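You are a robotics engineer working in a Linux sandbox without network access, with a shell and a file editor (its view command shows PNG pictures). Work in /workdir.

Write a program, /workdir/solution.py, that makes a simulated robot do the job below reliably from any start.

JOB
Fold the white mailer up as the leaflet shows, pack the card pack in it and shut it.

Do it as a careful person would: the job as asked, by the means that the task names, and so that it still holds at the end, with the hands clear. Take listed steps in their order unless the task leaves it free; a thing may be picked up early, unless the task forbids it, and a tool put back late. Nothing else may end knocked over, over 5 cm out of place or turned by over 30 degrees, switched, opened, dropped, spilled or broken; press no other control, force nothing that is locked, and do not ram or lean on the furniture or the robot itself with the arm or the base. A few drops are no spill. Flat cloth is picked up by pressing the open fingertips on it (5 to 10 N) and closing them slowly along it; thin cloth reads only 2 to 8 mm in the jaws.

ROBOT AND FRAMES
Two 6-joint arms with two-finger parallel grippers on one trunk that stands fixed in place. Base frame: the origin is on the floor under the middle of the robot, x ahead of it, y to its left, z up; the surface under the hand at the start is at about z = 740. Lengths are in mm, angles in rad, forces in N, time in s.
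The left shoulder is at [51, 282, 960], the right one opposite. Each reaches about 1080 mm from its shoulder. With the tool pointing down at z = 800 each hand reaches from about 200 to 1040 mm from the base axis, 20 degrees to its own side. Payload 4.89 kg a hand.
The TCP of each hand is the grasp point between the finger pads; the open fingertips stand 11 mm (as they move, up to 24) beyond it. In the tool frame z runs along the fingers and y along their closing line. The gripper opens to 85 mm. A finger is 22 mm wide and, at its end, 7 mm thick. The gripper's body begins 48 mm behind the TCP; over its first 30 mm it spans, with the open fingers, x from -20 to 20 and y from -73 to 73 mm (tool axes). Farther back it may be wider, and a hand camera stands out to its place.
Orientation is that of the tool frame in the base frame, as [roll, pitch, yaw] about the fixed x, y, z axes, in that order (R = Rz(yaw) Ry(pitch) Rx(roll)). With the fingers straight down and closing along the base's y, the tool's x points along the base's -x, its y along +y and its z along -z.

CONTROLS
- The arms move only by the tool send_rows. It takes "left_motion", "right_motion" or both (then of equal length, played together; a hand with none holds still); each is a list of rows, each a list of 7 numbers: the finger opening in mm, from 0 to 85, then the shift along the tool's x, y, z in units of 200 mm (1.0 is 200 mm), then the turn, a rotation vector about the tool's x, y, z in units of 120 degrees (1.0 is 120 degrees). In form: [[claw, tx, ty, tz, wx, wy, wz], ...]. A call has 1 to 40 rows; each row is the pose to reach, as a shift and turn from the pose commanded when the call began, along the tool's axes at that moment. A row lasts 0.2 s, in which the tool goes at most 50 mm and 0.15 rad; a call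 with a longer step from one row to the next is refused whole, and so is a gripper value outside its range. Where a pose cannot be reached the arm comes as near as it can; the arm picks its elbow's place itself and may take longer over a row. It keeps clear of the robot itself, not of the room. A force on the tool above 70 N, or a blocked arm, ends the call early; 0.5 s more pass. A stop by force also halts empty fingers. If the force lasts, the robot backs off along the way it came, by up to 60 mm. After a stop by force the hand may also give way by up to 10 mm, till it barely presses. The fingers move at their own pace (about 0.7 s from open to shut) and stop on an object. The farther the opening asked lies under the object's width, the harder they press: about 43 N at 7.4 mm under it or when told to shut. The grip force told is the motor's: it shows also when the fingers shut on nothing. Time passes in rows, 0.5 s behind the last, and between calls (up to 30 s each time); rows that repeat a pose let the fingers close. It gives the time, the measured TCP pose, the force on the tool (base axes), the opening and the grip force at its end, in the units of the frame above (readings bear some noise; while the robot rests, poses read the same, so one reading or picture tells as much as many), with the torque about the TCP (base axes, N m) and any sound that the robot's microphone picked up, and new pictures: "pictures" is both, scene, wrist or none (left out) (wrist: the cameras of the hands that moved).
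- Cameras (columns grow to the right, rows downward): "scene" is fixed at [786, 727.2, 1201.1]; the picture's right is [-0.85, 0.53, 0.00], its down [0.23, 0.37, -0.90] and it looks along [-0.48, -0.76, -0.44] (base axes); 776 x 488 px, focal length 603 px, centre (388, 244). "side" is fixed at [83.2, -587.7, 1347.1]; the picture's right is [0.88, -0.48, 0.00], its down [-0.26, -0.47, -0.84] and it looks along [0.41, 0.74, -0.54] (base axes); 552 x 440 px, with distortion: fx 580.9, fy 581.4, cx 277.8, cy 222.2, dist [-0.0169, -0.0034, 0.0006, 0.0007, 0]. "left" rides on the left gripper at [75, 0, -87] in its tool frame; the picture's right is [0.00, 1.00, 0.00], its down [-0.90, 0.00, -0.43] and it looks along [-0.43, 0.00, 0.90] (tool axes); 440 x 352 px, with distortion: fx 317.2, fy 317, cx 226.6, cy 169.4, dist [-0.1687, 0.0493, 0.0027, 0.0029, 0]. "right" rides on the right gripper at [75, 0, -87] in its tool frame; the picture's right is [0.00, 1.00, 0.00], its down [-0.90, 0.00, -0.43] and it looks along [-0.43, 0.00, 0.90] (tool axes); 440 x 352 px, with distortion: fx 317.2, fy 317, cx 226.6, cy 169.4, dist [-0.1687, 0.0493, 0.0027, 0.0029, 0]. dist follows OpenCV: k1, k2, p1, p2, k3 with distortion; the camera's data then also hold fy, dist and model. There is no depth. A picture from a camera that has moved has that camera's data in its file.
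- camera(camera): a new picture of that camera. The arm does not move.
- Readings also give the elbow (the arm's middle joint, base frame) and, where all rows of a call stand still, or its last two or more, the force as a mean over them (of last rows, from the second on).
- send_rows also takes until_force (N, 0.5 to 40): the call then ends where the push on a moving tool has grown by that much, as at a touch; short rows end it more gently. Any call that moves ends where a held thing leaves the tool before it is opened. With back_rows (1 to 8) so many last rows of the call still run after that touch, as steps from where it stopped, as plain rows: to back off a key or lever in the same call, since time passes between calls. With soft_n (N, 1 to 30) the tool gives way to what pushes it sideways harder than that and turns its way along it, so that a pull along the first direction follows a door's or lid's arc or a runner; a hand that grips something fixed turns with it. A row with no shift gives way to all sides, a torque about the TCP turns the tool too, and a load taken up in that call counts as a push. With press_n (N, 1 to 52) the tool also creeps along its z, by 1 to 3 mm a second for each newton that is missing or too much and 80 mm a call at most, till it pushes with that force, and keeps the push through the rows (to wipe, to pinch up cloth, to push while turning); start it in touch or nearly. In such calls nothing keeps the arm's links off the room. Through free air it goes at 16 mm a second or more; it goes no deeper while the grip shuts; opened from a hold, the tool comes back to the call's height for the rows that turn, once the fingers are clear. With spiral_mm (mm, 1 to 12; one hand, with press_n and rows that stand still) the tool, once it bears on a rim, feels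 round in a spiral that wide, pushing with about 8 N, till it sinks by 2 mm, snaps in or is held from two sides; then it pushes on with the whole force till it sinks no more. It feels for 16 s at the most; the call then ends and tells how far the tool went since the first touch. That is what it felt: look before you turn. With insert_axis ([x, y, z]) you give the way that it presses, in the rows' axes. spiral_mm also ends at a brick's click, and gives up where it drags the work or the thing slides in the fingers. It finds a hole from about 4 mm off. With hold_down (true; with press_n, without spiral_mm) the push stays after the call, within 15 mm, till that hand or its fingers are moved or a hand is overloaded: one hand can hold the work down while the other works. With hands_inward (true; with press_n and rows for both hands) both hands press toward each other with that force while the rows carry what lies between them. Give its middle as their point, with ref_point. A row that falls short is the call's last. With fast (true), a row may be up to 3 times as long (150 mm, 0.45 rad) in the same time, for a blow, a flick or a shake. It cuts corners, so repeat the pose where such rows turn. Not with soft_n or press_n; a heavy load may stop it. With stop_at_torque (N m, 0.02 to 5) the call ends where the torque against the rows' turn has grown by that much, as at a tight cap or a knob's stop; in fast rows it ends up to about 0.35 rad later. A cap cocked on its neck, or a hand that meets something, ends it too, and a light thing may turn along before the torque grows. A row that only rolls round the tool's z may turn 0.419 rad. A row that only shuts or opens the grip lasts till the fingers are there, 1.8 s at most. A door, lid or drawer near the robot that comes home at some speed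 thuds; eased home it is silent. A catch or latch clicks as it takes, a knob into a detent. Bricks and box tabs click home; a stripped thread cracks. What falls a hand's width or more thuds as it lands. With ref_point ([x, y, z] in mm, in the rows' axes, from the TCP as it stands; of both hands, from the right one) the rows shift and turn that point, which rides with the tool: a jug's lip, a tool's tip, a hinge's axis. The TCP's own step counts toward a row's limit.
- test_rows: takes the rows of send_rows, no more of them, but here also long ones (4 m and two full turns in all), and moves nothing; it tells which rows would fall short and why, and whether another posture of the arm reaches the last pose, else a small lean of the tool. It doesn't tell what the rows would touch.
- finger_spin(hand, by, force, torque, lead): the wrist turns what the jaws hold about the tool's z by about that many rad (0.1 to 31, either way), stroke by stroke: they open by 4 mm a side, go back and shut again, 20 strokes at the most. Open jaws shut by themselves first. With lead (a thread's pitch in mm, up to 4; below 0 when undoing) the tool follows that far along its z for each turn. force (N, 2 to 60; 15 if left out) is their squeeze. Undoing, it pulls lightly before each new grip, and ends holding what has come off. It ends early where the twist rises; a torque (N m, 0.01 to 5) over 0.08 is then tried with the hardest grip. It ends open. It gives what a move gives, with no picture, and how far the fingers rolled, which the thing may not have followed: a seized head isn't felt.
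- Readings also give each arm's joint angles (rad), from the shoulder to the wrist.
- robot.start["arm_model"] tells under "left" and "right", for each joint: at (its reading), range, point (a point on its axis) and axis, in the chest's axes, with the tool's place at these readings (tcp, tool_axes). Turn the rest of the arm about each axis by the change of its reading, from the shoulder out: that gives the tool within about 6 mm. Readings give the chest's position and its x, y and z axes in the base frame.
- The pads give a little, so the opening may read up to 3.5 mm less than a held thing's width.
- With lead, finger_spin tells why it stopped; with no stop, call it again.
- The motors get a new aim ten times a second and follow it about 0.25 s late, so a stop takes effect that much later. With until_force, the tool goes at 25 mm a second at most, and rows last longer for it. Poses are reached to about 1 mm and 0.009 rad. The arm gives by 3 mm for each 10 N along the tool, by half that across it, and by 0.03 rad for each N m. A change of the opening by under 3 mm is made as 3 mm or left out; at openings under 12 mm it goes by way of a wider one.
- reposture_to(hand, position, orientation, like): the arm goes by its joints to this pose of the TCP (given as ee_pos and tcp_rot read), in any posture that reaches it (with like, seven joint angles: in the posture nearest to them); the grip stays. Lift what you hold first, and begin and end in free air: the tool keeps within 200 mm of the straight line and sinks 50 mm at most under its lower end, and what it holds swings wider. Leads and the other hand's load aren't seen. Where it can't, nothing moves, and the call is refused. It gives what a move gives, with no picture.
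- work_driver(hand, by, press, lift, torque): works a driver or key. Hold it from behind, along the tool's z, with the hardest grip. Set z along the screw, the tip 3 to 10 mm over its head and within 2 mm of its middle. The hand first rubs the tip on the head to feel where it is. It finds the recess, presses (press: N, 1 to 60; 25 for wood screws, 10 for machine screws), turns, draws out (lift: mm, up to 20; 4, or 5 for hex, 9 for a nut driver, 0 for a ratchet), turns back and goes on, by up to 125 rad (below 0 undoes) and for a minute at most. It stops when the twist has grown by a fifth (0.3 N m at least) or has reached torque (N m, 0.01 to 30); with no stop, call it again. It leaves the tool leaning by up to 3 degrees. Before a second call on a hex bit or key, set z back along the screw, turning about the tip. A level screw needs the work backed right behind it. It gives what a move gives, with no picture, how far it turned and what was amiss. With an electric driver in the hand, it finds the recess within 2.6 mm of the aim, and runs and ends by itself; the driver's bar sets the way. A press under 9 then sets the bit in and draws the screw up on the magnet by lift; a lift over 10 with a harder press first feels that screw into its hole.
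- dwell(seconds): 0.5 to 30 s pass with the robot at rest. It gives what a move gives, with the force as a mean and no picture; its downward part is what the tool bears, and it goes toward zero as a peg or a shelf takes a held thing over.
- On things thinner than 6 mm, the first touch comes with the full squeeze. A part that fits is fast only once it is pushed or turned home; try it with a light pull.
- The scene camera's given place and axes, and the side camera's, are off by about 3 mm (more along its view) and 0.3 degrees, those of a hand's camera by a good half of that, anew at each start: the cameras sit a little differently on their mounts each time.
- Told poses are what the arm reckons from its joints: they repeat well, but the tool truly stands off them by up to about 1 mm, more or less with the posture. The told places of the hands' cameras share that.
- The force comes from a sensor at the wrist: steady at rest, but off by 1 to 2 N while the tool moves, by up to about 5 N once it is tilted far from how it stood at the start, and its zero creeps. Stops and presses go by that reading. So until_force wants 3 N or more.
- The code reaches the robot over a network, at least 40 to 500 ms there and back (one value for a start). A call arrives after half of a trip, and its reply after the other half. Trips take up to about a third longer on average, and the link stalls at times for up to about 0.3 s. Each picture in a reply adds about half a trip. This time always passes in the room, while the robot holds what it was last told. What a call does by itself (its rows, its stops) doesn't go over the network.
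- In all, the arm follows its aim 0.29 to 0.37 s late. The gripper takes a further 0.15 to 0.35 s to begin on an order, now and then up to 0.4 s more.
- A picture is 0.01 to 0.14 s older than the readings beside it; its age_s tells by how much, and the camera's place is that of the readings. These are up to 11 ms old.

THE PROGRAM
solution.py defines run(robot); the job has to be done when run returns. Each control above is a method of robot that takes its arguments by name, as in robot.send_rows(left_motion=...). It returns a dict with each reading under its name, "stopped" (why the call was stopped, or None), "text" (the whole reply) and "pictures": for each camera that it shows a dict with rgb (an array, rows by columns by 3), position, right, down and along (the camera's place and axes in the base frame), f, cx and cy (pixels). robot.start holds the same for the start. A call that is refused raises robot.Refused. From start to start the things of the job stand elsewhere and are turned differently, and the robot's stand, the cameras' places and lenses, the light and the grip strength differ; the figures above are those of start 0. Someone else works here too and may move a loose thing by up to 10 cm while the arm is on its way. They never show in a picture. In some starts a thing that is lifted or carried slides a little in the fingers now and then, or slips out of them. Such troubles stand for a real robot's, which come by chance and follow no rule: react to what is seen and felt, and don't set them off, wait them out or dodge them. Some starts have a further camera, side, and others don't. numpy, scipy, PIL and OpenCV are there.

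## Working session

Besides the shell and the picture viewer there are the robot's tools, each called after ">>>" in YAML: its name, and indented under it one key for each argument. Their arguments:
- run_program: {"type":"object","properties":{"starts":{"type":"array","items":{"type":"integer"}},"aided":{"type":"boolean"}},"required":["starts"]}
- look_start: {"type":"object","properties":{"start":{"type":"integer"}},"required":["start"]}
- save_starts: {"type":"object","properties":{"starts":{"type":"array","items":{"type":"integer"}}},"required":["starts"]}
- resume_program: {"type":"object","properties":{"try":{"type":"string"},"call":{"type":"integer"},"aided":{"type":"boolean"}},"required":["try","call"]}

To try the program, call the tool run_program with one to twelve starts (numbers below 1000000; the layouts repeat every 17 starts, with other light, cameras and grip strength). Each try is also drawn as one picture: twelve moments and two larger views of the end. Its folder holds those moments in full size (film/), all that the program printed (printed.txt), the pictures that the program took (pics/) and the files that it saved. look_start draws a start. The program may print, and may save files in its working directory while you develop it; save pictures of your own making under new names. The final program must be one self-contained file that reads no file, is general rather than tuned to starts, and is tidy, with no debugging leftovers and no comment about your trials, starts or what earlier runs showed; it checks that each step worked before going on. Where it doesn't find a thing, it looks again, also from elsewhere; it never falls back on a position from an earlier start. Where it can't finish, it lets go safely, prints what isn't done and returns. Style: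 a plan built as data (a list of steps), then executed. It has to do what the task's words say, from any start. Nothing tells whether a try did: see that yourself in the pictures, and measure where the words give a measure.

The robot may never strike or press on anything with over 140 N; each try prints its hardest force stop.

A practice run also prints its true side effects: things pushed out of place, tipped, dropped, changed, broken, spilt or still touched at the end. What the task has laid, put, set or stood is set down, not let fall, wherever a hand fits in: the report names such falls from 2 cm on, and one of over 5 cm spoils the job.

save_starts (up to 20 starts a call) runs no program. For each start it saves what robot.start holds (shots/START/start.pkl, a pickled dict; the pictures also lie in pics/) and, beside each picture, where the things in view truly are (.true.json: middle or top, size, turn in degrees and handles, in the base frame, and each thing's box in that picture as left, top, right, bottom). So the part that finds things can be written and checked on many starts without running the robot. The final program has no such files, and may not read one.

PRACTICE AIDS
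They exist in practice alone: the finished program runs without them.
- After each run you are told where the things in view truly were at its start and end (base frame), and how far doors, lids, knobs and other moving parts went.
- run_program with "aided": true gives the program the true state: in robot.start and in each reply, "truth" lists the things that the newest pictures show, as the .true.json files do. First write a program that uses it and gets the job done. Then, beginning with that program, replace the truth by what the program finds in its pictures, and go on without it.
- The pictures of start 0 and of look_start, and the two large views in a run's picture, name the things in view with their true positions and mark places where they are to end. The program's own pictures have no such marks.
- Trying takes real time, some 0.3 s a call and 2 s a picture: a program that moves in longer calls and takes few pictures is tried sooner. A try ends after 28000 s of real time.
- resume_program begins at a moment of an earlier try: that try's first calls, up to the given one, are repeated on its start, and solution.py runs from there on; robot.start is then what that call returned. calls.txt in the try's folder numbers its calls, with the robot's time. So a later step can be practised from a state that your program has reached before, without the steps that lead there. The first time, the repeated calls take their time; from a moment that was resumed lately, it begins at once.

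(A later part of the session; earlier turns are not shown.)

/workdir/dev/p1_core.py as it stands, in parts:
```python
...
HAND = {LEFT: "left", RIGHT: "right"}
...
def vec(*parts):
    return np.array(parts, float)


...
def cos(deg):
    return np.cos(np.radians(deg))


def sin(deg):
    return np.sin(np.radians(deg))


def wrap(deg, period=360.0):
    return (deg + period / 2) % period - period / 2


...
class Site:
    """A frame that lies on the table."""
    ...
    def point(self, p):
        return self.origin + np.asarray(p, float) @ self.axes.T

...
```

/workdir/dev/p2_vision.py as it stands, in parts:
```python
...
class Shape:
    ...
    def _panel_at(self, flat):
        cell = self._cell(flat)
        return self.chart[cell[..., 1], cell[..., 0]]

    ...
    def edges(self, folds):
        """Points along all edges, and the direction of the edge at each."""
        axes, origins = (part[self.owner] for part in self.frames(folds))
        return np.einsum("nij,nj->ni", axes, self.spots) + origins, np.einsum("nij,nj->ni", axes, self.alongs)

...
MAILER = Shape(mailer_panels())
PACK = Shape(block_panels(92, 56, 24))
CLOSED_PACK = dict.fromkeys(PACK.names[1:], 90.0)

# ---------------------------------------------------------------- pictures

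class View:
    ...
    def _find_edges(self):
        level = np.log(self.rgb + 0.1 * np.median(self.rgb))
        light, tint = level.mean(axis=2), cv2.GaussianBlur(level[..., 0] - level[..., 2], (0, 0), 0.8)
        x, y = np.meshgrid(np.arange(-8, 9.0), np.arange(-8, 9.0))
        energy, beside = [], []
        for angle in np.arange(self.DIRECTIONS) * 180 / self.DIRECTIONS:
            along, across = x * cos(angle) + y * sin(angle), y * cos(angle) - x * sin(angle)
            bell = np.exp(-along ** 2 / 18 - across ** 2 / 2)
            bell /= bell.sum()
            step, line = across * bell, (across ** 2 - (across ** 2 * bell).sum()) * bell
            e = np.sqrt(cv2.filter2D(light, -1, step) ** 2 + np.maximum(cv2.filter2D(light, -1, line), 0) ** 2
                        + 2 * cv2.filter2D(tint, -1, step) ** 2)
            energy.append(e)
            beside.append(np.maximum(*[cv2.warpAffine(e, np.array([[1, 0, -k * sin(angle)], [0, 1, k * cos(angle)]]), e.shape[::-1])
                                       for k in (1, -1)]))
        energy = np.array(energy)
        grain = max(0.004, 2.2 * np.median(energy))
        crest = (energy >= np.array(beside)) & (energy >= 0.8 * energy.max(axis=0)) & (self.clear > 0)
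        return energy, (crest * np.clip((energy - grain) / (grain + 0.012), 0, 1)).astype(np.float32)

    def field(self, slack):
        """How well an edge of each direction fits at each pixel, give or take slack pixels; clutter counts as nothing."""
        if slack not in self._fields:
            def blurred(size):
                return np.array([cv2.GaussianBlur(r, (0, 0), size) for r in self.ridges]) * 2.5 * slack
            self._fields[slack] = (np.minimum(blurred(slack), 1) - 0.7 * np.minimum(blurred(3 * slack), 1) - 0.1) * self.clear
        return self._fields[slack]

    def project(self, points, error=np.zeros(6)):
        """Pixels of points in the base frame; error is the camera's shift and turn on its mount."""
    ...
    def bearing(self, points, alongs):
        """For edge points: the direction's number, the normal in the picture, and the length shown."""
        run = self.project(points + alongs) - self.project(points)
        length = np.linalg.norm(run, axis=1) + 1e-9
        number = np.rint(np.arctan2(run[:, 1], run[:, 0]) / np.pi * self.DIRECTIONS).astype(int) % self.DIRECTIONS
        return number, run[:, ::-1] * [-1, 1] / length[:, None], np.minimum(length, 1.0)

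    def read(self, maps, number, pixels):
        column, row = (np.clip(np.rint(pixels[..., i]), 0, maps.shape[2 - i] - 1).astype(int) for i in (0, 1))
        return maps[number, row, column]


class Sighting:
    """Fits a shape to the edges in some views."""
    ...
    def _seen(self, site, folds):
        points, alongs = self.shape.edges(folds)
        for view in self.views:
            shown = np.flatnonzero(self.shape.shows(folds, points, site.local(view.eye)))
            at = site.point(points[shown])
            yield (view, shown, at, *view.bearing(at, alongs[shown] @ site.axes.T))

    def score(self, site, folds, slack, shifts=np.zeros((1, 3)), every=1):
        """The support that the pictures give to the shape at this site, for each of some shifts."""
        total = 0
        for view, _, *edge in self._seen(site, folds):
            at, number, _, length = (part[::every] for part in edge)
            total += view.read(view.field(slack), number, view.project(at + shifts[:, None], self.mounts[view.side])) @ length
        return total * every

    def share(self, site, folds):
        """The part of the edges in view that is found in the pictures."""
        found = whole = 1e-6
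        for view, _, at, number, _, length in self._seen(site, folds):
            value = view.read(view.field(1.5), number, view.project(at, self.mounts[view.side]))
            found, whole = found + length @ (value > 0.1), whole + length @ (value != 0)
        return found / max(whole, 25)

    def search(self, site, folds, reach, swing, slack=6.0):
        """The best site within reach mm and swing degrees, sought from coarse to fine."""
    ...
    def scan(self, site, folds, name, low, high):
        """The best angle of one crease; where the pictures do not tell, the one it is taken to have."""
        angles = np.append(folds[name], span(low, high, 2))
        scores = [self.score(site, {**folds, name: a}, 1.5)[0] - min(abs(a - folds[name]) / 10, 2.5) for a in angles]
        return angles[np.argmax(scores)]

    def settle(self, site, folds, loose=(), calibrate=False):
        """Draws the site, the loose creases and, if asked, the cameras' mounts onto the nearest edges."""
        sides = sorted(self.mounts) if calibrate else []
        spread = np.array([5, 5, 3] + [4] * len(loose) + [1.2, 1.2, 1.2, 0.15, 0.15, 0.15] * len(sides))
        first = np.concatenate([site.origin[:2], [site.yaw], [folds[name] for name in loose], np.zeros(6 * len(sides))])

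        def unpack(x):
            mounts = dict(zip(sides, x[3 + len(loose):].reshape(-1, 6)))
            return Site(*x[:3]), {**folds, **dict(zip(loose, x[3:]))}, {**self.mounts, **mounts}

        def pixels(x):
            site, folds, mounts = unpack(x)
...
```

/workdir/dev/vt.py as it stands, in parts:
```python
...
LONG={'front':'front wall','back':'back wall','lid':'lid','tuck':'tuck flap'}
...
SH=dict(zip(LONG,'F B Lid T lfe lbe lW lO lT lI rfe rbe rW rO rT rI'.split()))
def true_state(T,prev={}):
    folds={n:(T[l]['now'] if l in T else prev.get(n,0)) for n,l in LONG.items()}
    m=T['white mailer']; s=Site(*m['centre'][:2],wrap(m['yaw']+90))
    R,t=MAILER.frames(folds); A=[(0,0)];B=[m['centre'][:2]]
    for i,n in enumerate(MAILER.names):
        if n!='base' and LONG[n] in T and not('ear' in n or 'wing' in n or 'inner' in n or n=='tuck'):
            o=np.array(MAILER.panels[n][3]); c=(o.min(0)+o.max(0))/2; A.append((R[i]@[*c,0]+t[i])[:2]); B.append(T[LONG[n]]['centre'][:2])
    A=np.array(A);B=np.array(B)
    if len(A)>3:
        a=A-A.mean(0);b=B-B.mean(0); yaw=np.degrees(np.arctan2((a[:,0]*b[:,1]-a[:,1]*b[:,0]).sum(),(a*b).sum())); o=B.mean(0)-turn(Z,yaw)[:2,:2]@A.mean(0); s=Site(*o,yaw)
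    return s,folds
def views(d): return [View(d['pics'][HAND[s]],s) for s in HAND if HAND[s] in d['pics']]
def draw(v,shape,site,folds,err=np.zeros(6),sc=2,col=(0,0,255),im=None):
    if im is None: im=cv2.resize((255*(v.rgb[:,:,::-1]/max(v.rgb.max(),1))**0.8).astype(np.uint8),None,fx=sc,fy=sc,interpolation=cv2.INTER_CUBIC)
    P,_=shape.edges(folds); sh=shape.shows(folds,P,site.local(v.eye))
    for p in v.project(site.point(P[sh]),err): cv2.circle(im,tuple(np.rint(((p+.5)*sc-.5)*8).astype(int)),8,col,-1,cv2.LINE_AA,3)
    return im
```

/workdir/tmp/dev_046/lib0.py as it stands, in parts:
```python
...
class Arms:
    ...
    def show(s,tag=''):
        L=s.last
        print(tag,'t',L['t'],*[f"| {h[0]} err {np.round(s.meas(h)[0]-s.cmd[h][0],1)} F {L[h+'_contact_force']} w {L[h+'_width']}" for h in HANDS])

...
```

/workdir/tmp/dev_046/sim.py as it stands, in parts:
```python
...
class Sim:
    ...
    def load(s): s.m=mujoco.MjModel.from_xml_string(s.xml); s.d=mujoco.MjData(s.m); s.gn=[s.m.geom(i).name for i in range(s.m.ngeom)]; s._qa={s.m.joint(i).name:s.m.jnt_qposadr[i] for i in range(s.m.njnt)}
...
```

View /workdir/tmp/a.png

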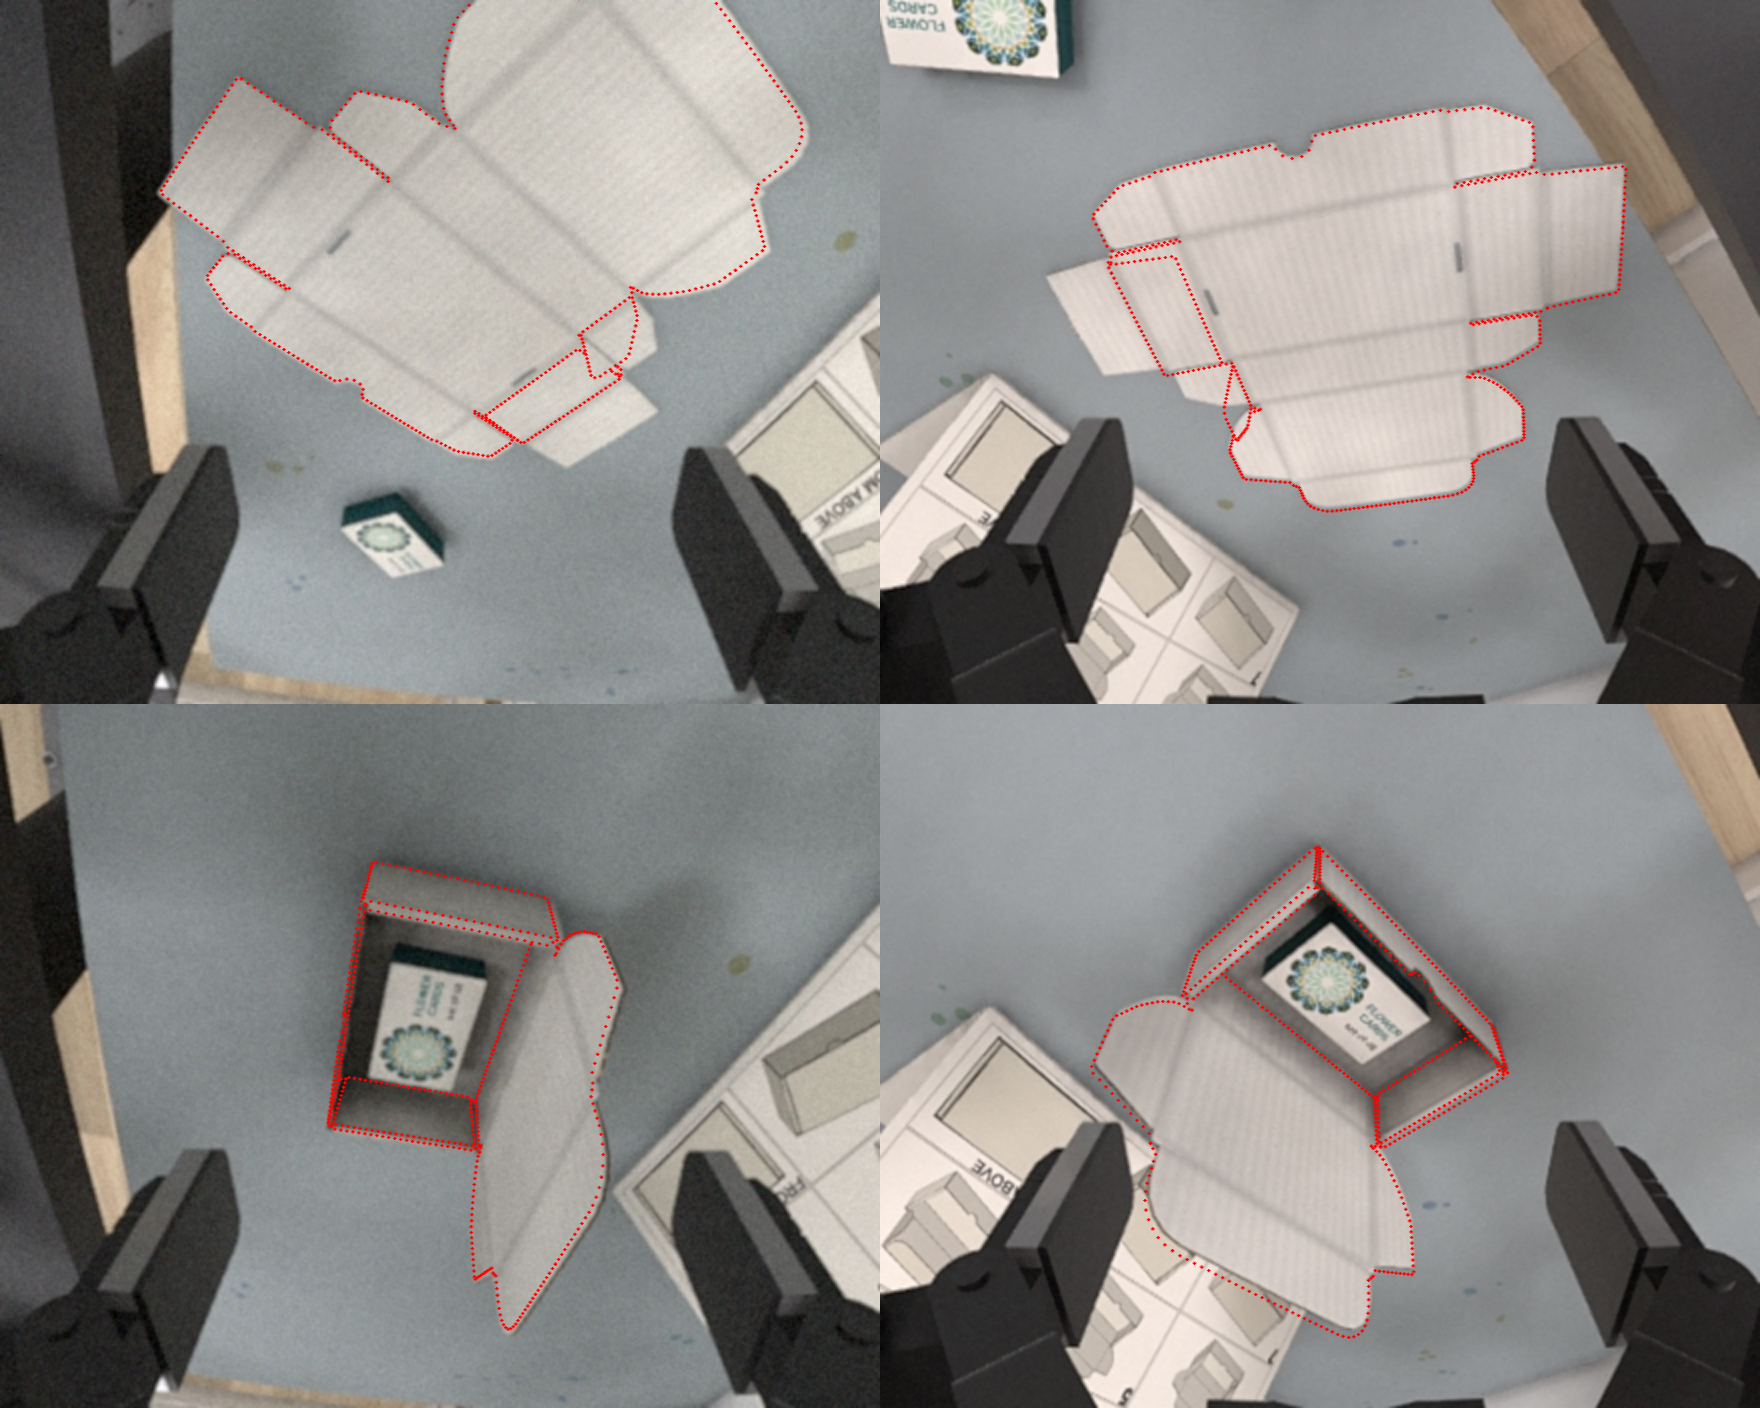

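View /workdir/tmp/b.png

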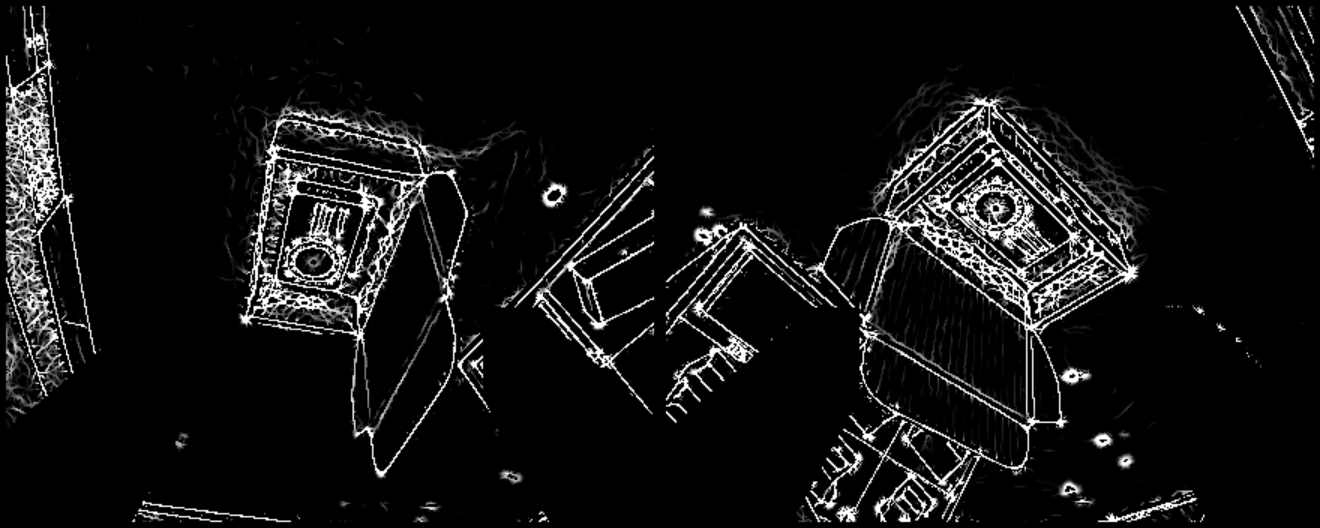

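```bash
cd /workdir; python3 - <<'E'
s=open('dev/p2_vision.py').read()
old=s[s.index("        energy, beside = [], []"):s.index("    def field(self")]
new='''        energy = []
        angles = np.arange(self.DIRECTIONS) * 180 / self.DIRECTIONS
        for angle in angles:
            along, across = x * cos(angle) + y * sin(angle), y * cos(angle) - x * sin(angle)
            bell = np.exp(-along ** 2 / 18 - across ** 2 / 2)
            bell /= bell.sum()
            step, line = across * bell, (across ** 2 - (across ** 2 * bell).sum()) * bell
            energy.append(np.sqrt(cv2.filter2D(light, -1, step) ** 2 + np.maximum(cv2.filter2D(light, -1, line), 0) ** 2
                                  + 2 * cv2.filter2D(tint, -1, step) ** 2))
        energy = np.array(energy)

        def beside(k):
            return np.array([cv2.warpAffine(e, np.array([[1, 0, -k * sin(a)], [0, 1, k * cos(a)]]), e.shape[::-1])
                             for e, a in zip(energy, angles)])
        crest = (energy >= np.maximum(beside(1), beside(-1))) & (energy >= 0.8 * energy.max(axis=0)) & (self.clear > 0)
        grain = max(0.004, 2 * np.median(energy))
        height = (energy - np.minimum(beside(3), beside(-3)) - grain) / (grain + 0.012)
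        return energy, (crest * np.clip(height, 0, 1)).astype(np.float32)

'''
s=s.replace(old,new)
s+='''
    def follow(self, site, before, hoped):
        """The site and folds of a mailer near site, whose creases may be anywhere from before to hoped."""
        folds = {**before, **hoped}
        site = self.search(site, folds, 18, 7, 3.0)
        for _ in range(2):
            for name in folds:
                low, high = sorted((before[name], hoped.get(name, before[name])))
                margin = 30 if name in hoped else 14
                folds[name] = self.scan(site, folds, name, low - margin, high + margin)
            site, folds = self.settle(site, folds, list(folds))
        return site, folds
'''
open('dev/p2_vision.py','w').write(s)
E
cat > dev/seq.py <<'E'
import sys; sys.path.insert(0,'/workdir/dev')
from vt import *
import os
def hoped(tag,k):
    h=('right','left')[k%2]
    return {'start_front':{'front':55},'crease_back':{'front':50,'back':76},'crease_walls':{'front':90,'back':96,'left front ear':-10,'right front ear':-10,'left back ear':-33,'right back ear':-33},
     'fold_ears':{h+' front ear':83,h+' back ear':83,'back':89},'roll_side':{h+' outer':90,h+' rim':89,h+' inner':90,h+' front ear':89,h+' back ear':89},
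     'fold_lid_flaps':{'tuck':70,'left wing':96,'right wing':100},'crease_lid':{'lid':29},'shut_lid':{'lid':90,'tuck':90}}.get(tag,{})
def run(r,cal=True,show=None):
    mounts={s:np.zeros(6) for s in HAND}; folds=dict.fromkeys(MAILER.names[1:],0.); tf={}; cnt={}; first=None; site=None; ims=[]
    for f in sorted(glob.glob(r+'/d*.pkl')):
        d=pickle.load(open(f,'rb')); tag=d['tag']
        if 'white mailer' not in d['truth']: continue
        ts,tf=true_state(d['truth'],tf)
        if not('left' in d['pics'] and 'right' in d['pics']): continue
        t=time.process_time(); vs=views(d); S=Sighting(MAILER,vs,mounts); k=cnt[tag]=cnt.get(tag,-1)+1
        if first is None:
            first=vs; site=S.search(Site(400,120,0),folds,200,180,12.); site,_=S.settle(site,folds)
        elif tag=='survey':
            site,_=S.settle(site,folds); print('   uncal',(site.origin-ts.origin)[:2].round(1),round(site.yaw-ts.yaw,2))
            if cal: site,_=Sighting(MAILER,vs+first,mounts).settle(site,folds,calibrate=True); print('   mounts',*[m.round(2) for m in mounts.values()])
        else:
            if tag in('carry','make_room'): site=Site(*(ts.origin[:2]+[7,-6]),ts.yaw+2)
            site,folds=S.follow(site,folds,hoped(tag,k))
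        bad=' '.join(f"{SH[n]}={folds[n]:.0f}/{tf[n]:.0f}" for n in folds if LONG[n] in d['truth'] and abs(folds[n]-tf[n])>3)
        print(f"{os.path.basename(f)[:-4]:20s} d={(site.origin-ts.origin)[:2].round(1)} {site.yaw-ts.yaw:5.2f} share={S.share(site,folds):.2f} {time.process_time()-t:.1f}s {bad}")
        if show and any(x in f for x in show): ims.append(np.hstack([draw(v,MAILER,site,folds,mounts[v.side]) for v in vs]))
    if ims: cv2.imwrite('/workdir/tmp/a.png',np.vstack(ims))
if __name__=='__main__':
    for r in glob.glob('/workdir/runs/'+sys.argv[1]): print(r); run(r,show=sys.argv[2:])
E
python3 dev/seq.py '045*'
```

```text
/workdir/runs/045_start14
d01_survey           d=[-2.  -0.2] -0.76 share=0.74 1.8s 
   uncal [-1.  -1.7] -0.24
   mounts [-1.1  -1.39  5.29  0.06 -0.06 -0.01] [-0.01  0.62 -1.75 -0.13  0.04  0.18]
d02_survey           d=[-0.7 -0.5] -0.24 share=0.99 0.7s 
d03_make_room        d=[-0.6 -0.4] -0.22 share=0.99 1.9s 
d04_make_room        d=[-0.6 -0.5] -0.22 share=0.99 2.0s 
d06_start_front      d=[-0.4 -0.1] -0.03 share=0.89 2.2s 
d07_carry            d=[ 0.1 -0.3] -0.20 share=0.93 1.9s 
d10_crease_back      d=[-15.2  -0.3] -0.18 share=0.88 2.3s T=6/1
d11_carry            d=[-14.7  -0.3] -0.15 share=0.90 1.9s T=5/1
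d14_crease_walls     d=[-12.   -0.2] -0.36 share=0.87 2.6s lI=-2/1 rO=4/0 rT=-7/0
d16_fold_ears        d=[-3.6 -0.2] -0.57 share=0.86 2.8s lO=4/0 lI=-4/1 rO=3/-0
d18_fold_ears        d=[-0.9  0. ] -0.10 share=0.84 2.9s lO=4/0 lT=-4/-1 lI=-4/1
d23_roll_side        d=[-1.2  0. ] -0.23 share=0.82 3.2s lI=-4/1 rI=74/92
d28_roll_side        d=[-0.9 -0.5]  0.00 share=0.80 3.1s lfe=84/89 lbe=105/89 lT=95/90 lI=55/89 rfe=100/89 rI=74/92
d32_pack_in          d=[-0.3 -0.2] -0.27 share=0.82 2.0s lfe=86/89 lbe=104/89 lT=94/90 lI=56/89 rfe=101/89 rT=99/87 rI=76/92
d37_fold_lid_flaps   d=[-1.4 -0.2] -0.03 share=0.84 2.9s lfe=84/89 lbe=103/89 lT=94/90 lI=56/89 rfe=102/89 rT=99/87 rI=89/92
d39_crease_lid       d=[-1.2 -0.4] -0.16 share=0.85 2.2s lfe=85/89 lbe=103/89 lI=57/89 rfe=102/89 rI=76/92
d42_shut_lid         d=[-1.7 -0.5] -0.03 share=0.84 2.4s lfe=86/89 lbe=103/89 lI=57/89 rfe=102/89 rI=77/92
/workdir/runs/045_start3
d01_survey           d=[-2.4  1.1]  0.00 share=0.93 1.8s 
   uncal [-1.6  1.3] 0.01
   mounts [-0.31  0.18  4.01 -0.04 -0.03 -0.  ] [ 0.18 -1.21  3.14  0.05  0.01 -0.  ]
d02_survey           d=[-1.9  0.4] -0.06 share=0.99 0.7s 
d05_make_room        d=[-1.8  0.4] -0.15 share=0.99 2.0s 
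d08_make_room        d=[-1.9  0.2] -0.20 share=0.99 2.1s 
d10_start_front      d=[-1.7  0.1]  0.18 share=0.97 2.2s 
d11_carry            d=[-1.6  0.2]  0.02 share=0.95 2.0s 
d14_crease_back      d=[-16.4   0.3]  0.12 share=0.85 2.4s T=5/1
d15_carry            d=[-16.6   0.3]  0.03 share=0.86 2.1s T=6/1
d18_crease_walls     d=[-13.7   0.2] -0.24 share=0.82 2.8s lO=4/-0 lT=-6/-1 lI=-2/1 rO=3/0 rT=-5/0
d20_fold_ears        d=[-4.9  0.2] -0.59 share=0.82 2.7s lO=5/0 lT=-7/-1 lI=-3/1
d22_fold_ears        d=[-2.2  0.3] -0.12 share=0.85 2.9s lO=5/0 lT=-7/-1 lI=-2/1
d27_roll_side        d=[-2.3  0.1] -0.00 share=0.84 3.2s lO=4/1 lT=-5/-0 rfe=100/89 rT=68/89
d32_roll_side        d=[-1.9  0.6] -0.02 share=0.78 3.2s lfe=102/89 lbe=103/89 lT=60/90 rfe=100/89 rT=68/89
d36_pack_in          d=[-0.2  0.8] -0.02 share=0.82 2.1s lfe=102/89 lbe=103/89 lT=57/90 lI=94/90 rfe=101/89 rT=83/89
d41_fold_lid_flaps   d=[-2.1  0.7] -0.16 share=0.82 3.0s lfe=103/89 lbe=99/89 lT=55/89 lI=96/90 rfe=101/89 rT=86/89
d43_crease_lid       d=[-1.7  0.3]  0.12 share=0.82 2.3s lfe=103/89 lbe=105/89 lW=91/94 lT=54/89 lI=97/90 rfe=101/89 rT=72/89
d46_shut_lid         d=[-2.2  0.6] -0.31 share=0.88 2.4s lfe=105/89 lbe=108/89 lW=91/94 lT=53/89 lI=97/90 rfe=102/89 rT=70/89
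```

```bash
cd /workdir; python3 - <<'E'
s=open('dev/vt.py').read()
s=s.replace("if n!='base' and LONG[n] in T and not(","chain=[n]\n        while MAILER.panels[chain[-1]][0] not in(None,'base'): chain.append(MAILER.panels[chain[-1]][0])\n        if n!='base' and all(LONG[c] in T for c in chain) and not(")
open('dev/vt.py','w').write(s)
E
python3 - <<'E'
import sys; sys.path.insert(0,'/workdir/dev')
from vt import *
res={}
flat=dict.fromkeys(MAILER.names[1:],0.)
P,A=MAILER.edges(flat); N=np.stack([A[:,1],-A[:,0],0*A[:,0]],1)
ins=MAILER._panel_at((MAILER.spots+N*1.0)[:,:2])==MAILER.owner; N[ins]*=-1
free=(MAILER._panel_at((MAILER.spots+N*3.5)[:,:2])<0)&~MAILER.creased
allr=[]
for f in glob.glob('/workdir/runs/04[15]*/d0[12]_survey.pkl'):
    d=pickle.load(open(f,'rb')); ts,_=true_state(d['truth'])
    for v in views(d):
        S=Sighting(MAILER,[v],{v.side:np.zeros(6)})
        if (v.read(v.clear[None],0,v.project(ts.point(P[free])))).mean()<0.7: continue
        s,_=S.settle(ts,flat)
        offs=np.arange(-5,5.01,.1); pts=s.point(P[:,None]+offs[:,None]*N[:,None]+0.75*Z); px=v.project(pts)
        g=v.rgb.mean(2); prof=map_coordinates(g,[px[...,1],px[...,0]],order=3,mode='nearest'); gr=-np.gradient(gaussian_filter1d(prof,5,axis=1),axis=1)
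        r=offs[gr.argmax(1)]; ok=free&(v.read(v.clear[None],0,px[:,50])>0)&(abs(r)<4)
        # regress: bias + scale + rigid
        X=np.c_[np.ones(len(P)),((P-P[free].mean(0))*N).sum(1)/100,N[:,0],N[:,1],(P[:,0]*N[:,1]-P[:,1]*N[:,0])/100]
        c=np.linalg.lstsq(X[ok],r[ok],rcond=None)[0]; print(f[-30:],v.side,c.round(2),np.std(r[ok]-X[ok]@c).round(2))
        allr.append(np.where(ok,r-X[:,2:]@c[2:],np.nan))
allr=np.array(allr)
import warnings; warnings.simplefilter('ignore')
m=np.nanmean(allr,0)
k=0
for i in range(len(P)):
    if i==len(P)-1 or MAILER.owner[i+1]!=MAILER.owner[i] or not np.allclose(A[i+1],A[i]):
        if np.isfinite(m[k:i+1]).sum()>1: print(MAILER.names[MAILER.owner[i]],P[k:i+1].mean(0)[:2].round(),N[i,:2].round(1),np.nanmean(m[k:i+1]).round(1),end=' | ')
        k=i+1
E
```

```text
uns/045_start14/d02_survey.pkl 1 [ 0.12  1.19  1.24 -1.78  0.7 ] 0.54
uns/045_start14/d02_survey.pkl -1 [-0.09 -1.21 -1.52  0.48 -0.06] 0.38
uns/045_start14/d01_survey.pkl 1 [ 0.24  0.82  0.85 -0.67  0.08] 0.48
runs/045_start3/d02_survey.pkl 1 [ 0.09  0.48  0.36 -0.54  0.16] 0.4
runs/045_start3/d02_survey.pkl -1 [ 0.01  0.68  0.73  0.72 -0.22] 0.44
runs/045_start3/d01_survey.pkl 1 [ 0.16  0.51  0.36 -0.43  0.04] 0.37
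uns/041_start14/d02_survey.pkl 1 [ 0.13  1.16  1.15 -1.66  0.59] 0.48
uns/041_start14/d02_survey.pkl -1 [-0.15 -1.18 -1.5   0.44 -0.07] 0.41
uns/041_start14/d01_survey.pkl 1 [ 0.24  0.82  0.85 -0.67  0.08] 0.48
runs/041_start3/d02_survey.pkl 1 [ 0.08  0.5   0.39 -0.6   0.2 ] 0.37
runs/041_start3/d02_survey.pkl -1 [ 0.06  0.63  0.73  0.7  -0.22] 0.48
runs/041_start3/d01_survey.pkl 1 [ 0.17  0.51  0.37 -0.35  0.07] 0.36
front [-98.  47.] [-1. -0.] 0.6 | front [-98. -47.] [-1. -0.] 0.6 | lid [148. -78.] [ 0. -1.] 0.7 | lid [198.   0.] [ 1. -0.] 0.4 | lid [148.  78.] [0. 1.] 1.1 | tuck [208.  74.] [-0.  1.] 0.2 | tuck [222.  73.] [0.2 1. ] -0.1 | tuck [229.  69.] [0.6 0.8] 0.1 | tuck [235.  63.] [0.8 0.6] 1.0 | tuck [239.  56.] [1.  0.2] 1.0 | tuck [240.   0.] [1. 0.] 1.1 | tuck [239. -56.] [ 1.  -0.2] 1.2 | tuck [235. -63.] [ 0.8 -0.6] 1.1 | tuck [229. -69.] [ 0.6 -0.8] 0.6 | tuck [222. -73.] [ 0.2 -1. ] 0.4 | tuck [208. -74.] [-0. -1.] 0.2 | left front ear [-69. 130.] [0. 1.] 0.8 | left front ear [-88. 118.] [-0.9  0.5] 0.8 | left front ear [-96.  94.] [-1.   0.1] 0.7 | left back ear [ 69. 130.] [-0.  1.] 0.7 | left back ear [ 88. 118.] [0.9 0.5] 0.2 | left back ear [96. 94.] [1.  0.1] 0.1 | left wing [102.  83.] [-1.   0.2] 0.1 | left wing [107.  92.] [-0.7  0.7] 0.1 | left wing [118. 102.] [-0.6  0.8] 0.3 | left wing [133. 112.] [-0.5  0.9] 0.1 | left wing [160. 116.] [-0.  1.] 0.2 | left wing [186.  97.] [0.9 0.3] 0.9 | left inner [ 47. 160.] [1.  0.1] 0.1 | left inner [ -0. 183.] [0. 1.] 0.9 | left inner [-47. 160.] [-1.   0.1] 0.8 | right front ear [ -69. -130.] [-0. -1.] 0.6 | right front ear [ -88. -118.] [-0.9 -0.5] 0.7 | right front ear [-96. -94.] [-1.  -0.1] 0.8 | right back ear [  69. -130.] [ 0. -1.] 0.9 | right back ear [  88. -118.] [ 0.9 -0.5] 0.2 | right back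 ear [ 96. -94.] [ 1.  -0.1] 0.2 | right wing [102. -83.] [-1.  -0.2] 0.2 | right wing [107. -92.] [-0.7 -0.7] 0.1 | right wing [ 118. -102.] [-0.6 -0.8] 0.3 | right wing [ 133. -112.] [-0.5 -0.9] 0.2 | right wing [ 160. -116.] [ 0. -1.] 0.4 | right wing [186. -97.] [ 0.9 -0.3] 0.9 | right inner [  47. -160.] [ 1.  -0.1] 0.2 | right inner [  -0. -183.] [-0. -1.] 0.7 | right inner [ -47. -160.] [-1.  -0.1] 0.6 | 
```

```bash
cd /workdir; python3 - <<'E'
import sys; sys.path.insert(0,'/workdir/dev')
from vt import *
ims=[]
def teal(rgb):
    b=cv2.GaussianBlur(rgb.astype(np.float32),(0,0),1.5); L=np.log(b+0.1*np.median(rgb)); t=L[...,1]-L[...,0]; return t-np.median(t)
P=[]
for f in ['045_start14/d01_survey','045_start3/d01_survey','045_start14/d32_pack_in','045_start3/d43_crease_lid']:
    d=pickle.load(open(f'runs/{f}.pkl','rb')); P+=[d['pics'][c]['rgb'] for c in('left','right')]
for s in (1,5,7,9,11,16,4,12):
    d=pickle.load(open(f'shots/{s}/start.pkl','rb')); P.append(d['pictures']['right']['rgb'])
for p in P:
    t=teal(p); a=(255*(p[:,:,::-1]/p.max())**.8).astype(np.uint8); a[t>0.12]=(0,255,255); a[t>0.2]=(0,0,255); cv2.putText(a,'%.2f'%t.max(),(3,15),0,.6,(0,255,0)); ims.append(cv2.resize(a,None,fx=.75,fy=.75))
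cv2.imwrite('tmp/a.png',np.vstack([np.hstack(ims[i:i+4]) for i in range(0,16,4)]))
E
```

```text
(no output)
```

View /workdir/tmp/a.png

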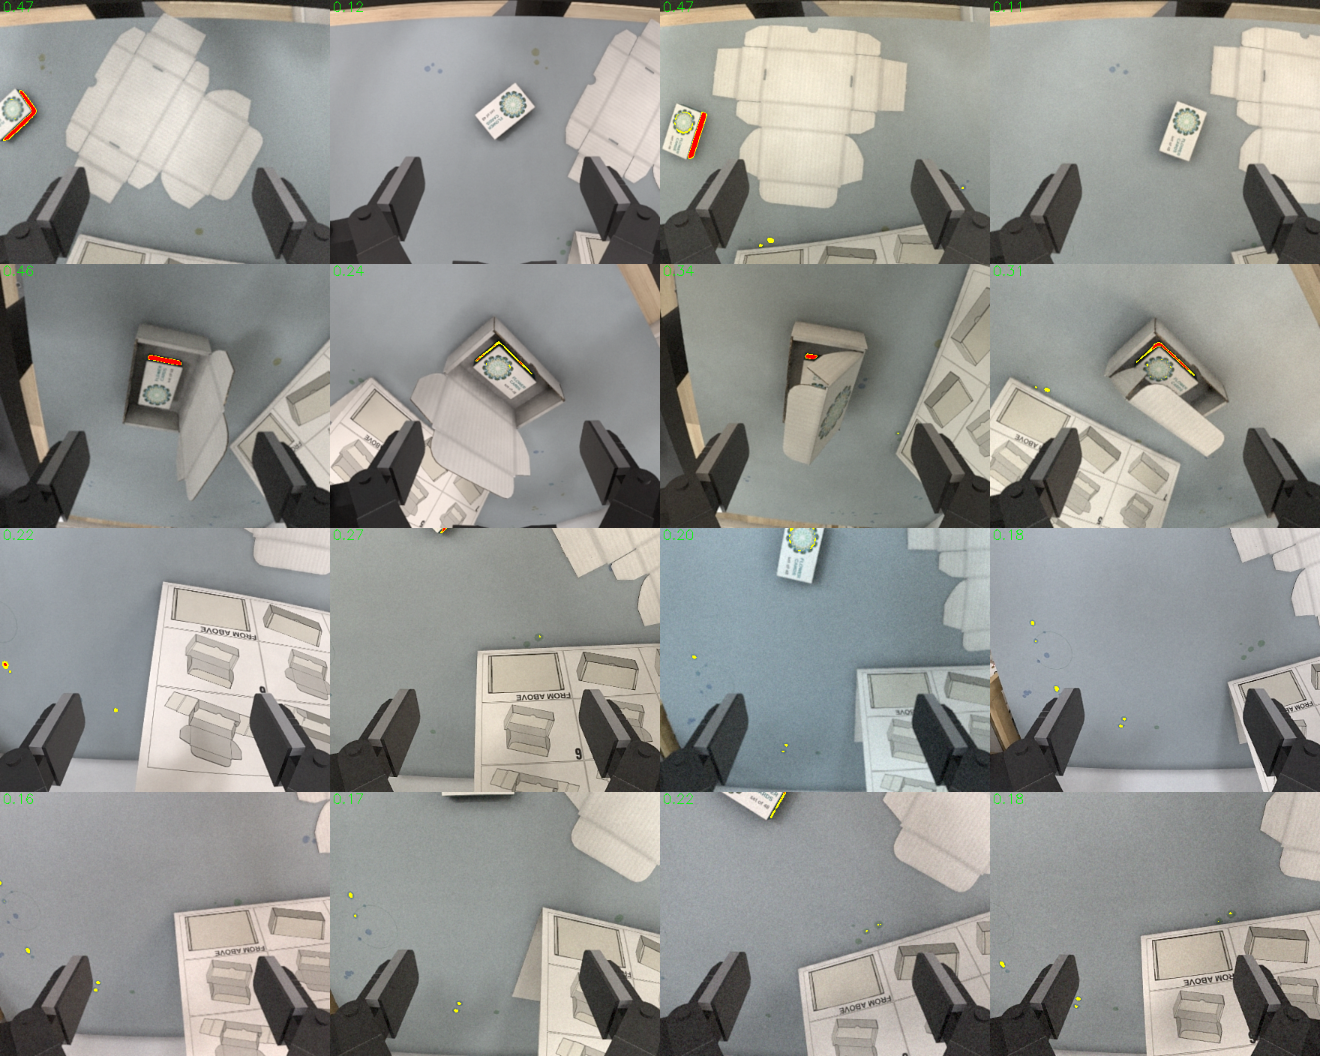

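```bash
cd /workdir; python3 - <<'E'
import sys; sys.path.insert(0,'/workdir/dev')
from vt import *
ims=[]
for f in ['045_start14/d01_survey','045_start3/d01_survey']:
    d=pickle.load(open(f'runs/{f}.pkl','rb')); v=views(d)[1]; T=d['truth']['card pack']; s=Site(*T['centre'][:2],T['yaw']); print(T)
    s2,_=Sighting(PACK,[v],{-1:np.zeros(6)}).settle(s,CLOSED_PACK); print(s2.origin-s.origin,s2.yaw-s.yaw)
    u,w=np.meshgrid(np.arange(-60,60,.2),np.arange(-40,40,.2)); px=v.project(s2.point(np.dstack([u,w,0*u+24]))).astype(np.float32)
    im=cv2.remap(v.rgb,px[...,0],px[...,1],cv2.INTER_CUBIC); im=(255*im[:,:,::-1].clip(0)/im.max()).astype(np.uint8)
    for k in range(0,600,50): cv2.line(im,(k,0),(k,12),(0,0,255))
    for k in range(0,400,50): cv2.line(im,(0,k),(12,k),(0,0,255))
    ims.append(im)
cv2.imwrite('tmp/a.png',np.hstack(ims))
E
```

```text
{'name': 'card pack', 'centre': [386.0, -132.0, 752.0], 'size': [92.0, 56.0, 24.0], 'yaw': -51.0, 'tilt': 0, 'foot_top_z': [740.0, 764.0]}
[-3.14495632 -0.38659429  0.        ] 0.16920078625386736
{'name': 'card pack', 'centre': [418.0, -101.0, 752.0], 'size': [92.0, 56.0, 24.0], 'yaw': -20.0, 'tilt': 0, 'foot_top_z': [740.0, 764.0]}
[-0.75798166  1.51598927  0.        ] -0.11921712453480282
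```

View /workdir/tmp/a.png

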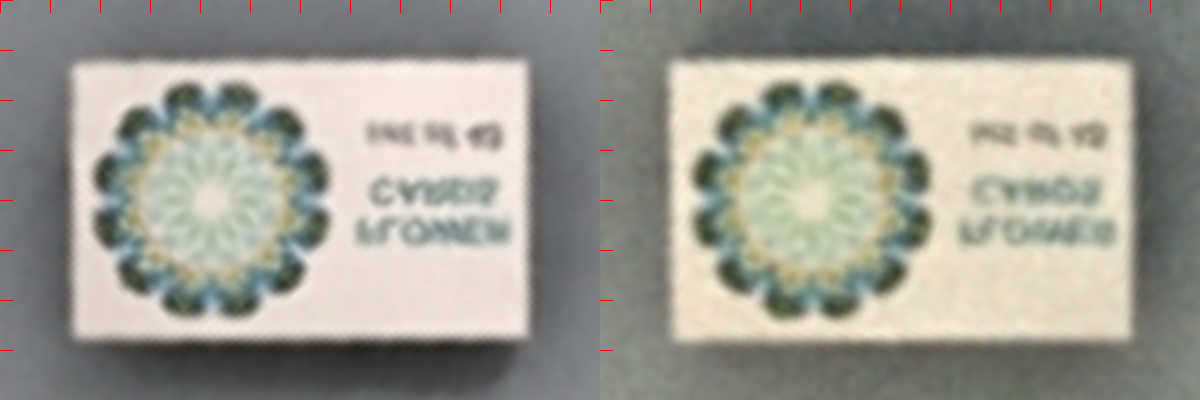

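```bash
cd /workdir; python3 - <<'E'
s=open('dev/p2_vision.py').read()
s=s.replace("spread = np.array([5, 5, 3] + [4] * len(loose) + [1.2, 1.2, 1.2, 0.15, 0.15, 0.15] * len(sides))",
            "spread = np.array([5, 5, 3] + [4] * len(loose) + [1.2, 1.2, 3.0, 0.15, 0.15, 0.15] * len(sides))")
s=s.replace('''            yield (view, shown, at, *view.bearing(at, alongs[shown] @ site.axes.T))
''','''            number, normal, length = view.bearing(at, alongs[shown] @ site.axes.T)
            yield view, shown, at, number, normal, length * np.where(self.shape.creased[shown], 0.6, 1)
''')
s=s.replace("- 0.7 * np.minimum(blurred(3 * slack), 1) - 0.1) * self.clear","- 0.6 * np.minimum(blurred(3 * slack), 1) - 0.15) * self.clear")
s=s.replace("min(abs(a - folds[name]) / 10, 2.5)","min(abs(a - folds[name]) / 5, 4)")
s=s[:s.index("    def follow(self")]+'''    def follow(self, site, before, hoped, loose):
        """The site and folds of a mailer that was at site, and whose creases may be anywhere from before to hoped."""
        folds = {**before, **hoped}
        site = max([self.search(site, folds, 18, 7, 3.0), self.search(site, folds, 120, 45), self.search(site, before, 120, 45)],
                   key=lambda s: max(self.score(s, f, 1.5)[0] for f in (folds, before)))
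        for _ in range(2):
            for name in loose:
                low, high = sorted((before[name], hoped.get(name, before[name])))
                margin = 30 if name in hoped else 14
                folds[name] = self.scan(site, folds, name, low - margin, high + margin)
            site, folds = self.settle(site, folds, loose)
        return site, folds


def spot_pack(views, mounts, near, reach):
    """The site of the pack within about reach mm of a point, by the print on its top; None if it does not show."""
    u, v = np.meshgrid(np.arange(-52, 53, 2.0), np.arange(-34, 35, 2.0))
    flower = np.hypot(u + 17.5, v)
    top = np.select([(abs(u) > 46) | (abs(v) > 28), flower < 17, flower < 23.5, (abs(u - 27) < 15) & (abs(v) < 12)],
                    [0.4, 0.8, 0.35, 0.8], 1.0)
    top = cv2.GaussianBlur(top.astype(np.float32), (0, 0), 1)
    line = np.arange(-reach - 52, reach + 53, 2.0)
    grid = np.dstack(np.broadcast_arrays(line, line[:, None], 24.0))
    likeness, site = 0.0, None
    for view in views:
        for yaw in range(0, 180, 9):
            places = Site(*near[:2], yaw).point(grid)
            pixels = view.project(places, mounts[view.side]).astype(np.float32)
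            plan = cv2.remap(view.rgb.mean(axis=2), pixels, None, cv2.INTER_LINEAR, borderMode=cv2.BORDER_REFLECT)
            inside = view.read(view.clear[None], 0, pixels)[17:-17, 26:-26]
            for pattern in (top, top[:, ::-1].copy()):
                _, value, _, (column, row) = cv2.minMaxLoc(cv2.matchTemplate(plan, pattern, cv2.TM_CCOEFF_NORMED) * inside)
                if value > likeness:
                    likeness, site = value, Site(*places[row + 17, column + 26, :2], yaw)
    spot_pack.likeness = likeness
    return Sighting(PACK, views, mounts).settle(site, CLOSED_PACK)[0] if likeness > 0.7 else None
'''
open('dev/p2_vision.py','w').write(s)
s=open('dev/seq.py').read()
s=s.replace("site,folds=S.follow(site,folds,hoped(tag,k))","""
            if tag=='roll_side': h=('right','left')[k%2]; fixed|={h+' front ear',h+' back ear'}
            site,folds=S.follow(site,folds,hoped(tag,k),[n for n in folds if n not in fixed])
            if tag=='roll_side': print('   ',[round(folds[h+x]) for x in(' outer',' rim',' inner')]); fixed|=set(hoped(tag,k)); folds.update(hoped(tag,k))""").replace("ims=[]","ims=[]; fixed=set()")
s=s.replace("        bad=","        t1=time.process_time(); pk=spot_pack(vs,mounts,vec(420,0),330); T=d['truth'].get('card pack'); pks=f'pack {spot_pack.likeness:.2f} '+(f\"{(pk.origin[:2]-T['centre'][:2]).round(1)} {wrap(pk.yaw-T['yaw'],180):.1f}\" if pk and T else str(bool(pk))+str(bool(T)))+f' {time.process_time()-t1:.1f}s'\n        bad=").replace("{time.process_time()-t:.1f}s {bad}","{t1-t:.1f}s {pks} {bad}")
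open('dev/seq.py','w').write(s)
E
python3 dev/seq.py '045*'
```

```text
/workdir/runs/045_start14
d01_survey           d=[-2.  -0.2] -0.75 share=0.73 1.9s pack 0.83 [-2.9 -0.4] -0.1 0.6s 
   uncal [-1.1 -1.7] -0.25
   mounts [-1.11 -1.26  5.84  0.08 -0.07  0.02] [ 0.    0.65 -2.08 -0.12  0.02  0.19]
d02_survey           d=[-0.7 -0.7] -0.26 share=0.99 0.7s pack 0.82 [-2.1  0.6] -0.4 0.7s 
d03_make_room        d=[-0.6 -0.6] -0.25 share=0.99 3.3s pack 0.82 [-2.1  0.8] -0.5 0.7s 
d04_make_room        d=[-0.6 -0.6] -0.24 share=0.98 3.6s pack 0.82 [-2.1  0.7] -0.5 0.7s 
d06_start_front      d=[-0.4 -0.3] -0.06 share=0.90 3.7s pack 0.82 [-2.   0.8] -0.5 0.7s T=-3/-0
d07_carry            d=[-0.  -0.5] -0.20 share=0.93 3.6s pack 0.82 [-2.2  0.9] -0.1 0.7s 
d10_crease_back      d=[-0.4 -0.4] -0.18 share=0.87 3.7s pack 0.83 [-1.8  1. ] -0.2 0.6s T=6/1
d11_carry            d=[-0.3 -0.4] -0.15 share=0.89 3.4s pack 0.81 [-0.4  3.4] -2.1 0.7s T=6/1
d14_crease_walls     d=[-0.9 -0.5] -0.32 share=0.88 4.1s pack 0.82 [-0.7  4. ] -2.1 0.7s lO=3/-0 lI=-4/1 rO=3/0
d16_fold_ears        d=[-0.8 -0.5] -0.07 share=0.87 4.3s pack 0.82 [-0.4  3.4] -1.9 0.7s lO=5/0 lT=-5/-1 lI=-5/1
d18_fold_ears        d=[-1.  -0.2] -0.10 share=0.85 4.3s pack 0.81 [-0.4  3. ] -2.2 0.7s lO=5/0 lT=-5/-1 lI=-4/1
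    [90, 87, 73]
d23_roll_side        d=[-1.  -0.3] -0.37 share=0.82 4.0s pack 0.82 [-0.6  4. ] -1.9 0.7s lT=-3/-0 lI=-4/1
    [89, 58, 93]
d28_roll_side        d=[-0.8 -0.6] -0.00 share=0.80 3.6s pack 0.81 [-0.4  3.5] -1.9 0.7s 
d32_pack_in          d=[-1.6 -0.5] -0.35 share=0.82 2.4s pack 0.87 [-0.2 -0.8] -0.3 0.7s 
d37_fold_lid_flaps   d=[-1.2 -0.5] -0.07 share=0.85 3.2s pack 0.87 [-0.3 -0.4] -0.7 0.7s 
d39_crease_lid       d=[-1.1 -0.6] -0.20 share=0.86 2.4s pack 0.63 FalseTrue 0.6s 
d42_shut_lid         d=[-1.6 -0.5] -0.13 share=0.85 2.8s pack 0.51 FalseTrue 0.7s 
/workdir/runs/045_start3
d01_survey           d=[-2.4  1.1]  0.00 share=0.89 1.9s pack 0.87 [-1.1  1. ] -0.0 0.7s 
   uncal [-1.6  1.3] 0.01
   mounts [-0.28  0.21  4.38 -0.03 -0.04  0.  ] [ 0.1  -1.35  3.62  0.05  0.02 -0.  ]
d02_survey           d=[-1.9  0.3] -0.07 share=0.99 0.8s pack 0.85 [-2.9  1.7] 0.0 0.7s 
d05_make_room        d=[-1.8  0.4] -0.16 share=0.99 3.3s pack 0.85 [-2.9  1.8] 0.0 0.7s 
d08_make_room        d=[-1.9  0.2] -0.21 share=0.98 3.4s pack 0.84 [-2.8  1.7] 0.0 0.6s 
d10_start_front      d=[-1.8  0.2]  0.15 share=0.97 3.4s pack 0.85 [-2.8  1.7] -0.1 0.6s lT=-3/-0 rT=-3/-0
d11_carry            d=[-1.7  0.2] -0.01 share=0.95 3.2s pack 0.85 [-2.4  2.2] 0.3 0.6s lT=-4/-0 rT=-4/-0
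d14_crease_back      d=[-1.6  0.3]  0.11 share=0.86 3.7s pack 0.84 [-2.5  2.2] 0.3 0.6s T=6/1 lT=-4/-0
d15_carry            d=[-2.2  0.3]  0.03 share=0.86 3.3s pack 0.85 [-2.7  2.3] -0.7 0.6s T=6/1 lT=-4/-0
d18_crease_walls     d=[-2.4  0.2] -0.25 share=0.84 4.0s pack 0.85 [-2.6  2.2] -0.6 0.7s lO=4/-0 lT=-7/-1 rO=3/0 rT=-6/0
d20_fold_ears        d=[-2.1  0.2] -0.15 share=0.84 4.0s pack 0.84 [-2.4  1.9] -0.3 0.7s lO=5/0 lT=-9/-1
d22_fold_ears        d=[-2.2  0.3] -0.14 share=0.86 4.0s pack 0.85 [-2.5  2.1] -0.4 0.7s lO=5/0 lT=-8/-1
    [89, 68, 92]
d27_roll_side        d=[-2.3  0.1] -0.07 share=0.83 3.8s pack 0.84 [-2.7  2. ] -0.7 0.6s lO=5/1 lT=-6/-0
    [91, 99, 51]
d32_roll_side        d=[-2.   0.7]  0.02 share=0.77 3.4s pack 0.85 [-2.6  2.2] -0.7 0.7s 
d36_pack_in          d=[-1.5  0.7] -0.06 share=0.81 2.3s pack 0.87 [-1.4 -0.1] -0.3 0.7s 
d41_fold_lid_flaps   d=[-2.   0.5] -0.19 share=0.82 3.3s pack 0.85 [-1.7  0.2] 0.5 0.7s 
d43_crease_lid       d=[-1.8  0.2]  0.15 share=0.83 2.5s pack 0.65 FalseTrue 0.7s lW=91/94
d46_shut_lid         d=[-2.3  0.2] -0.36 share=0.85 2.6s pack 0.50 FalseTrue 0.7s lW=91/94
```

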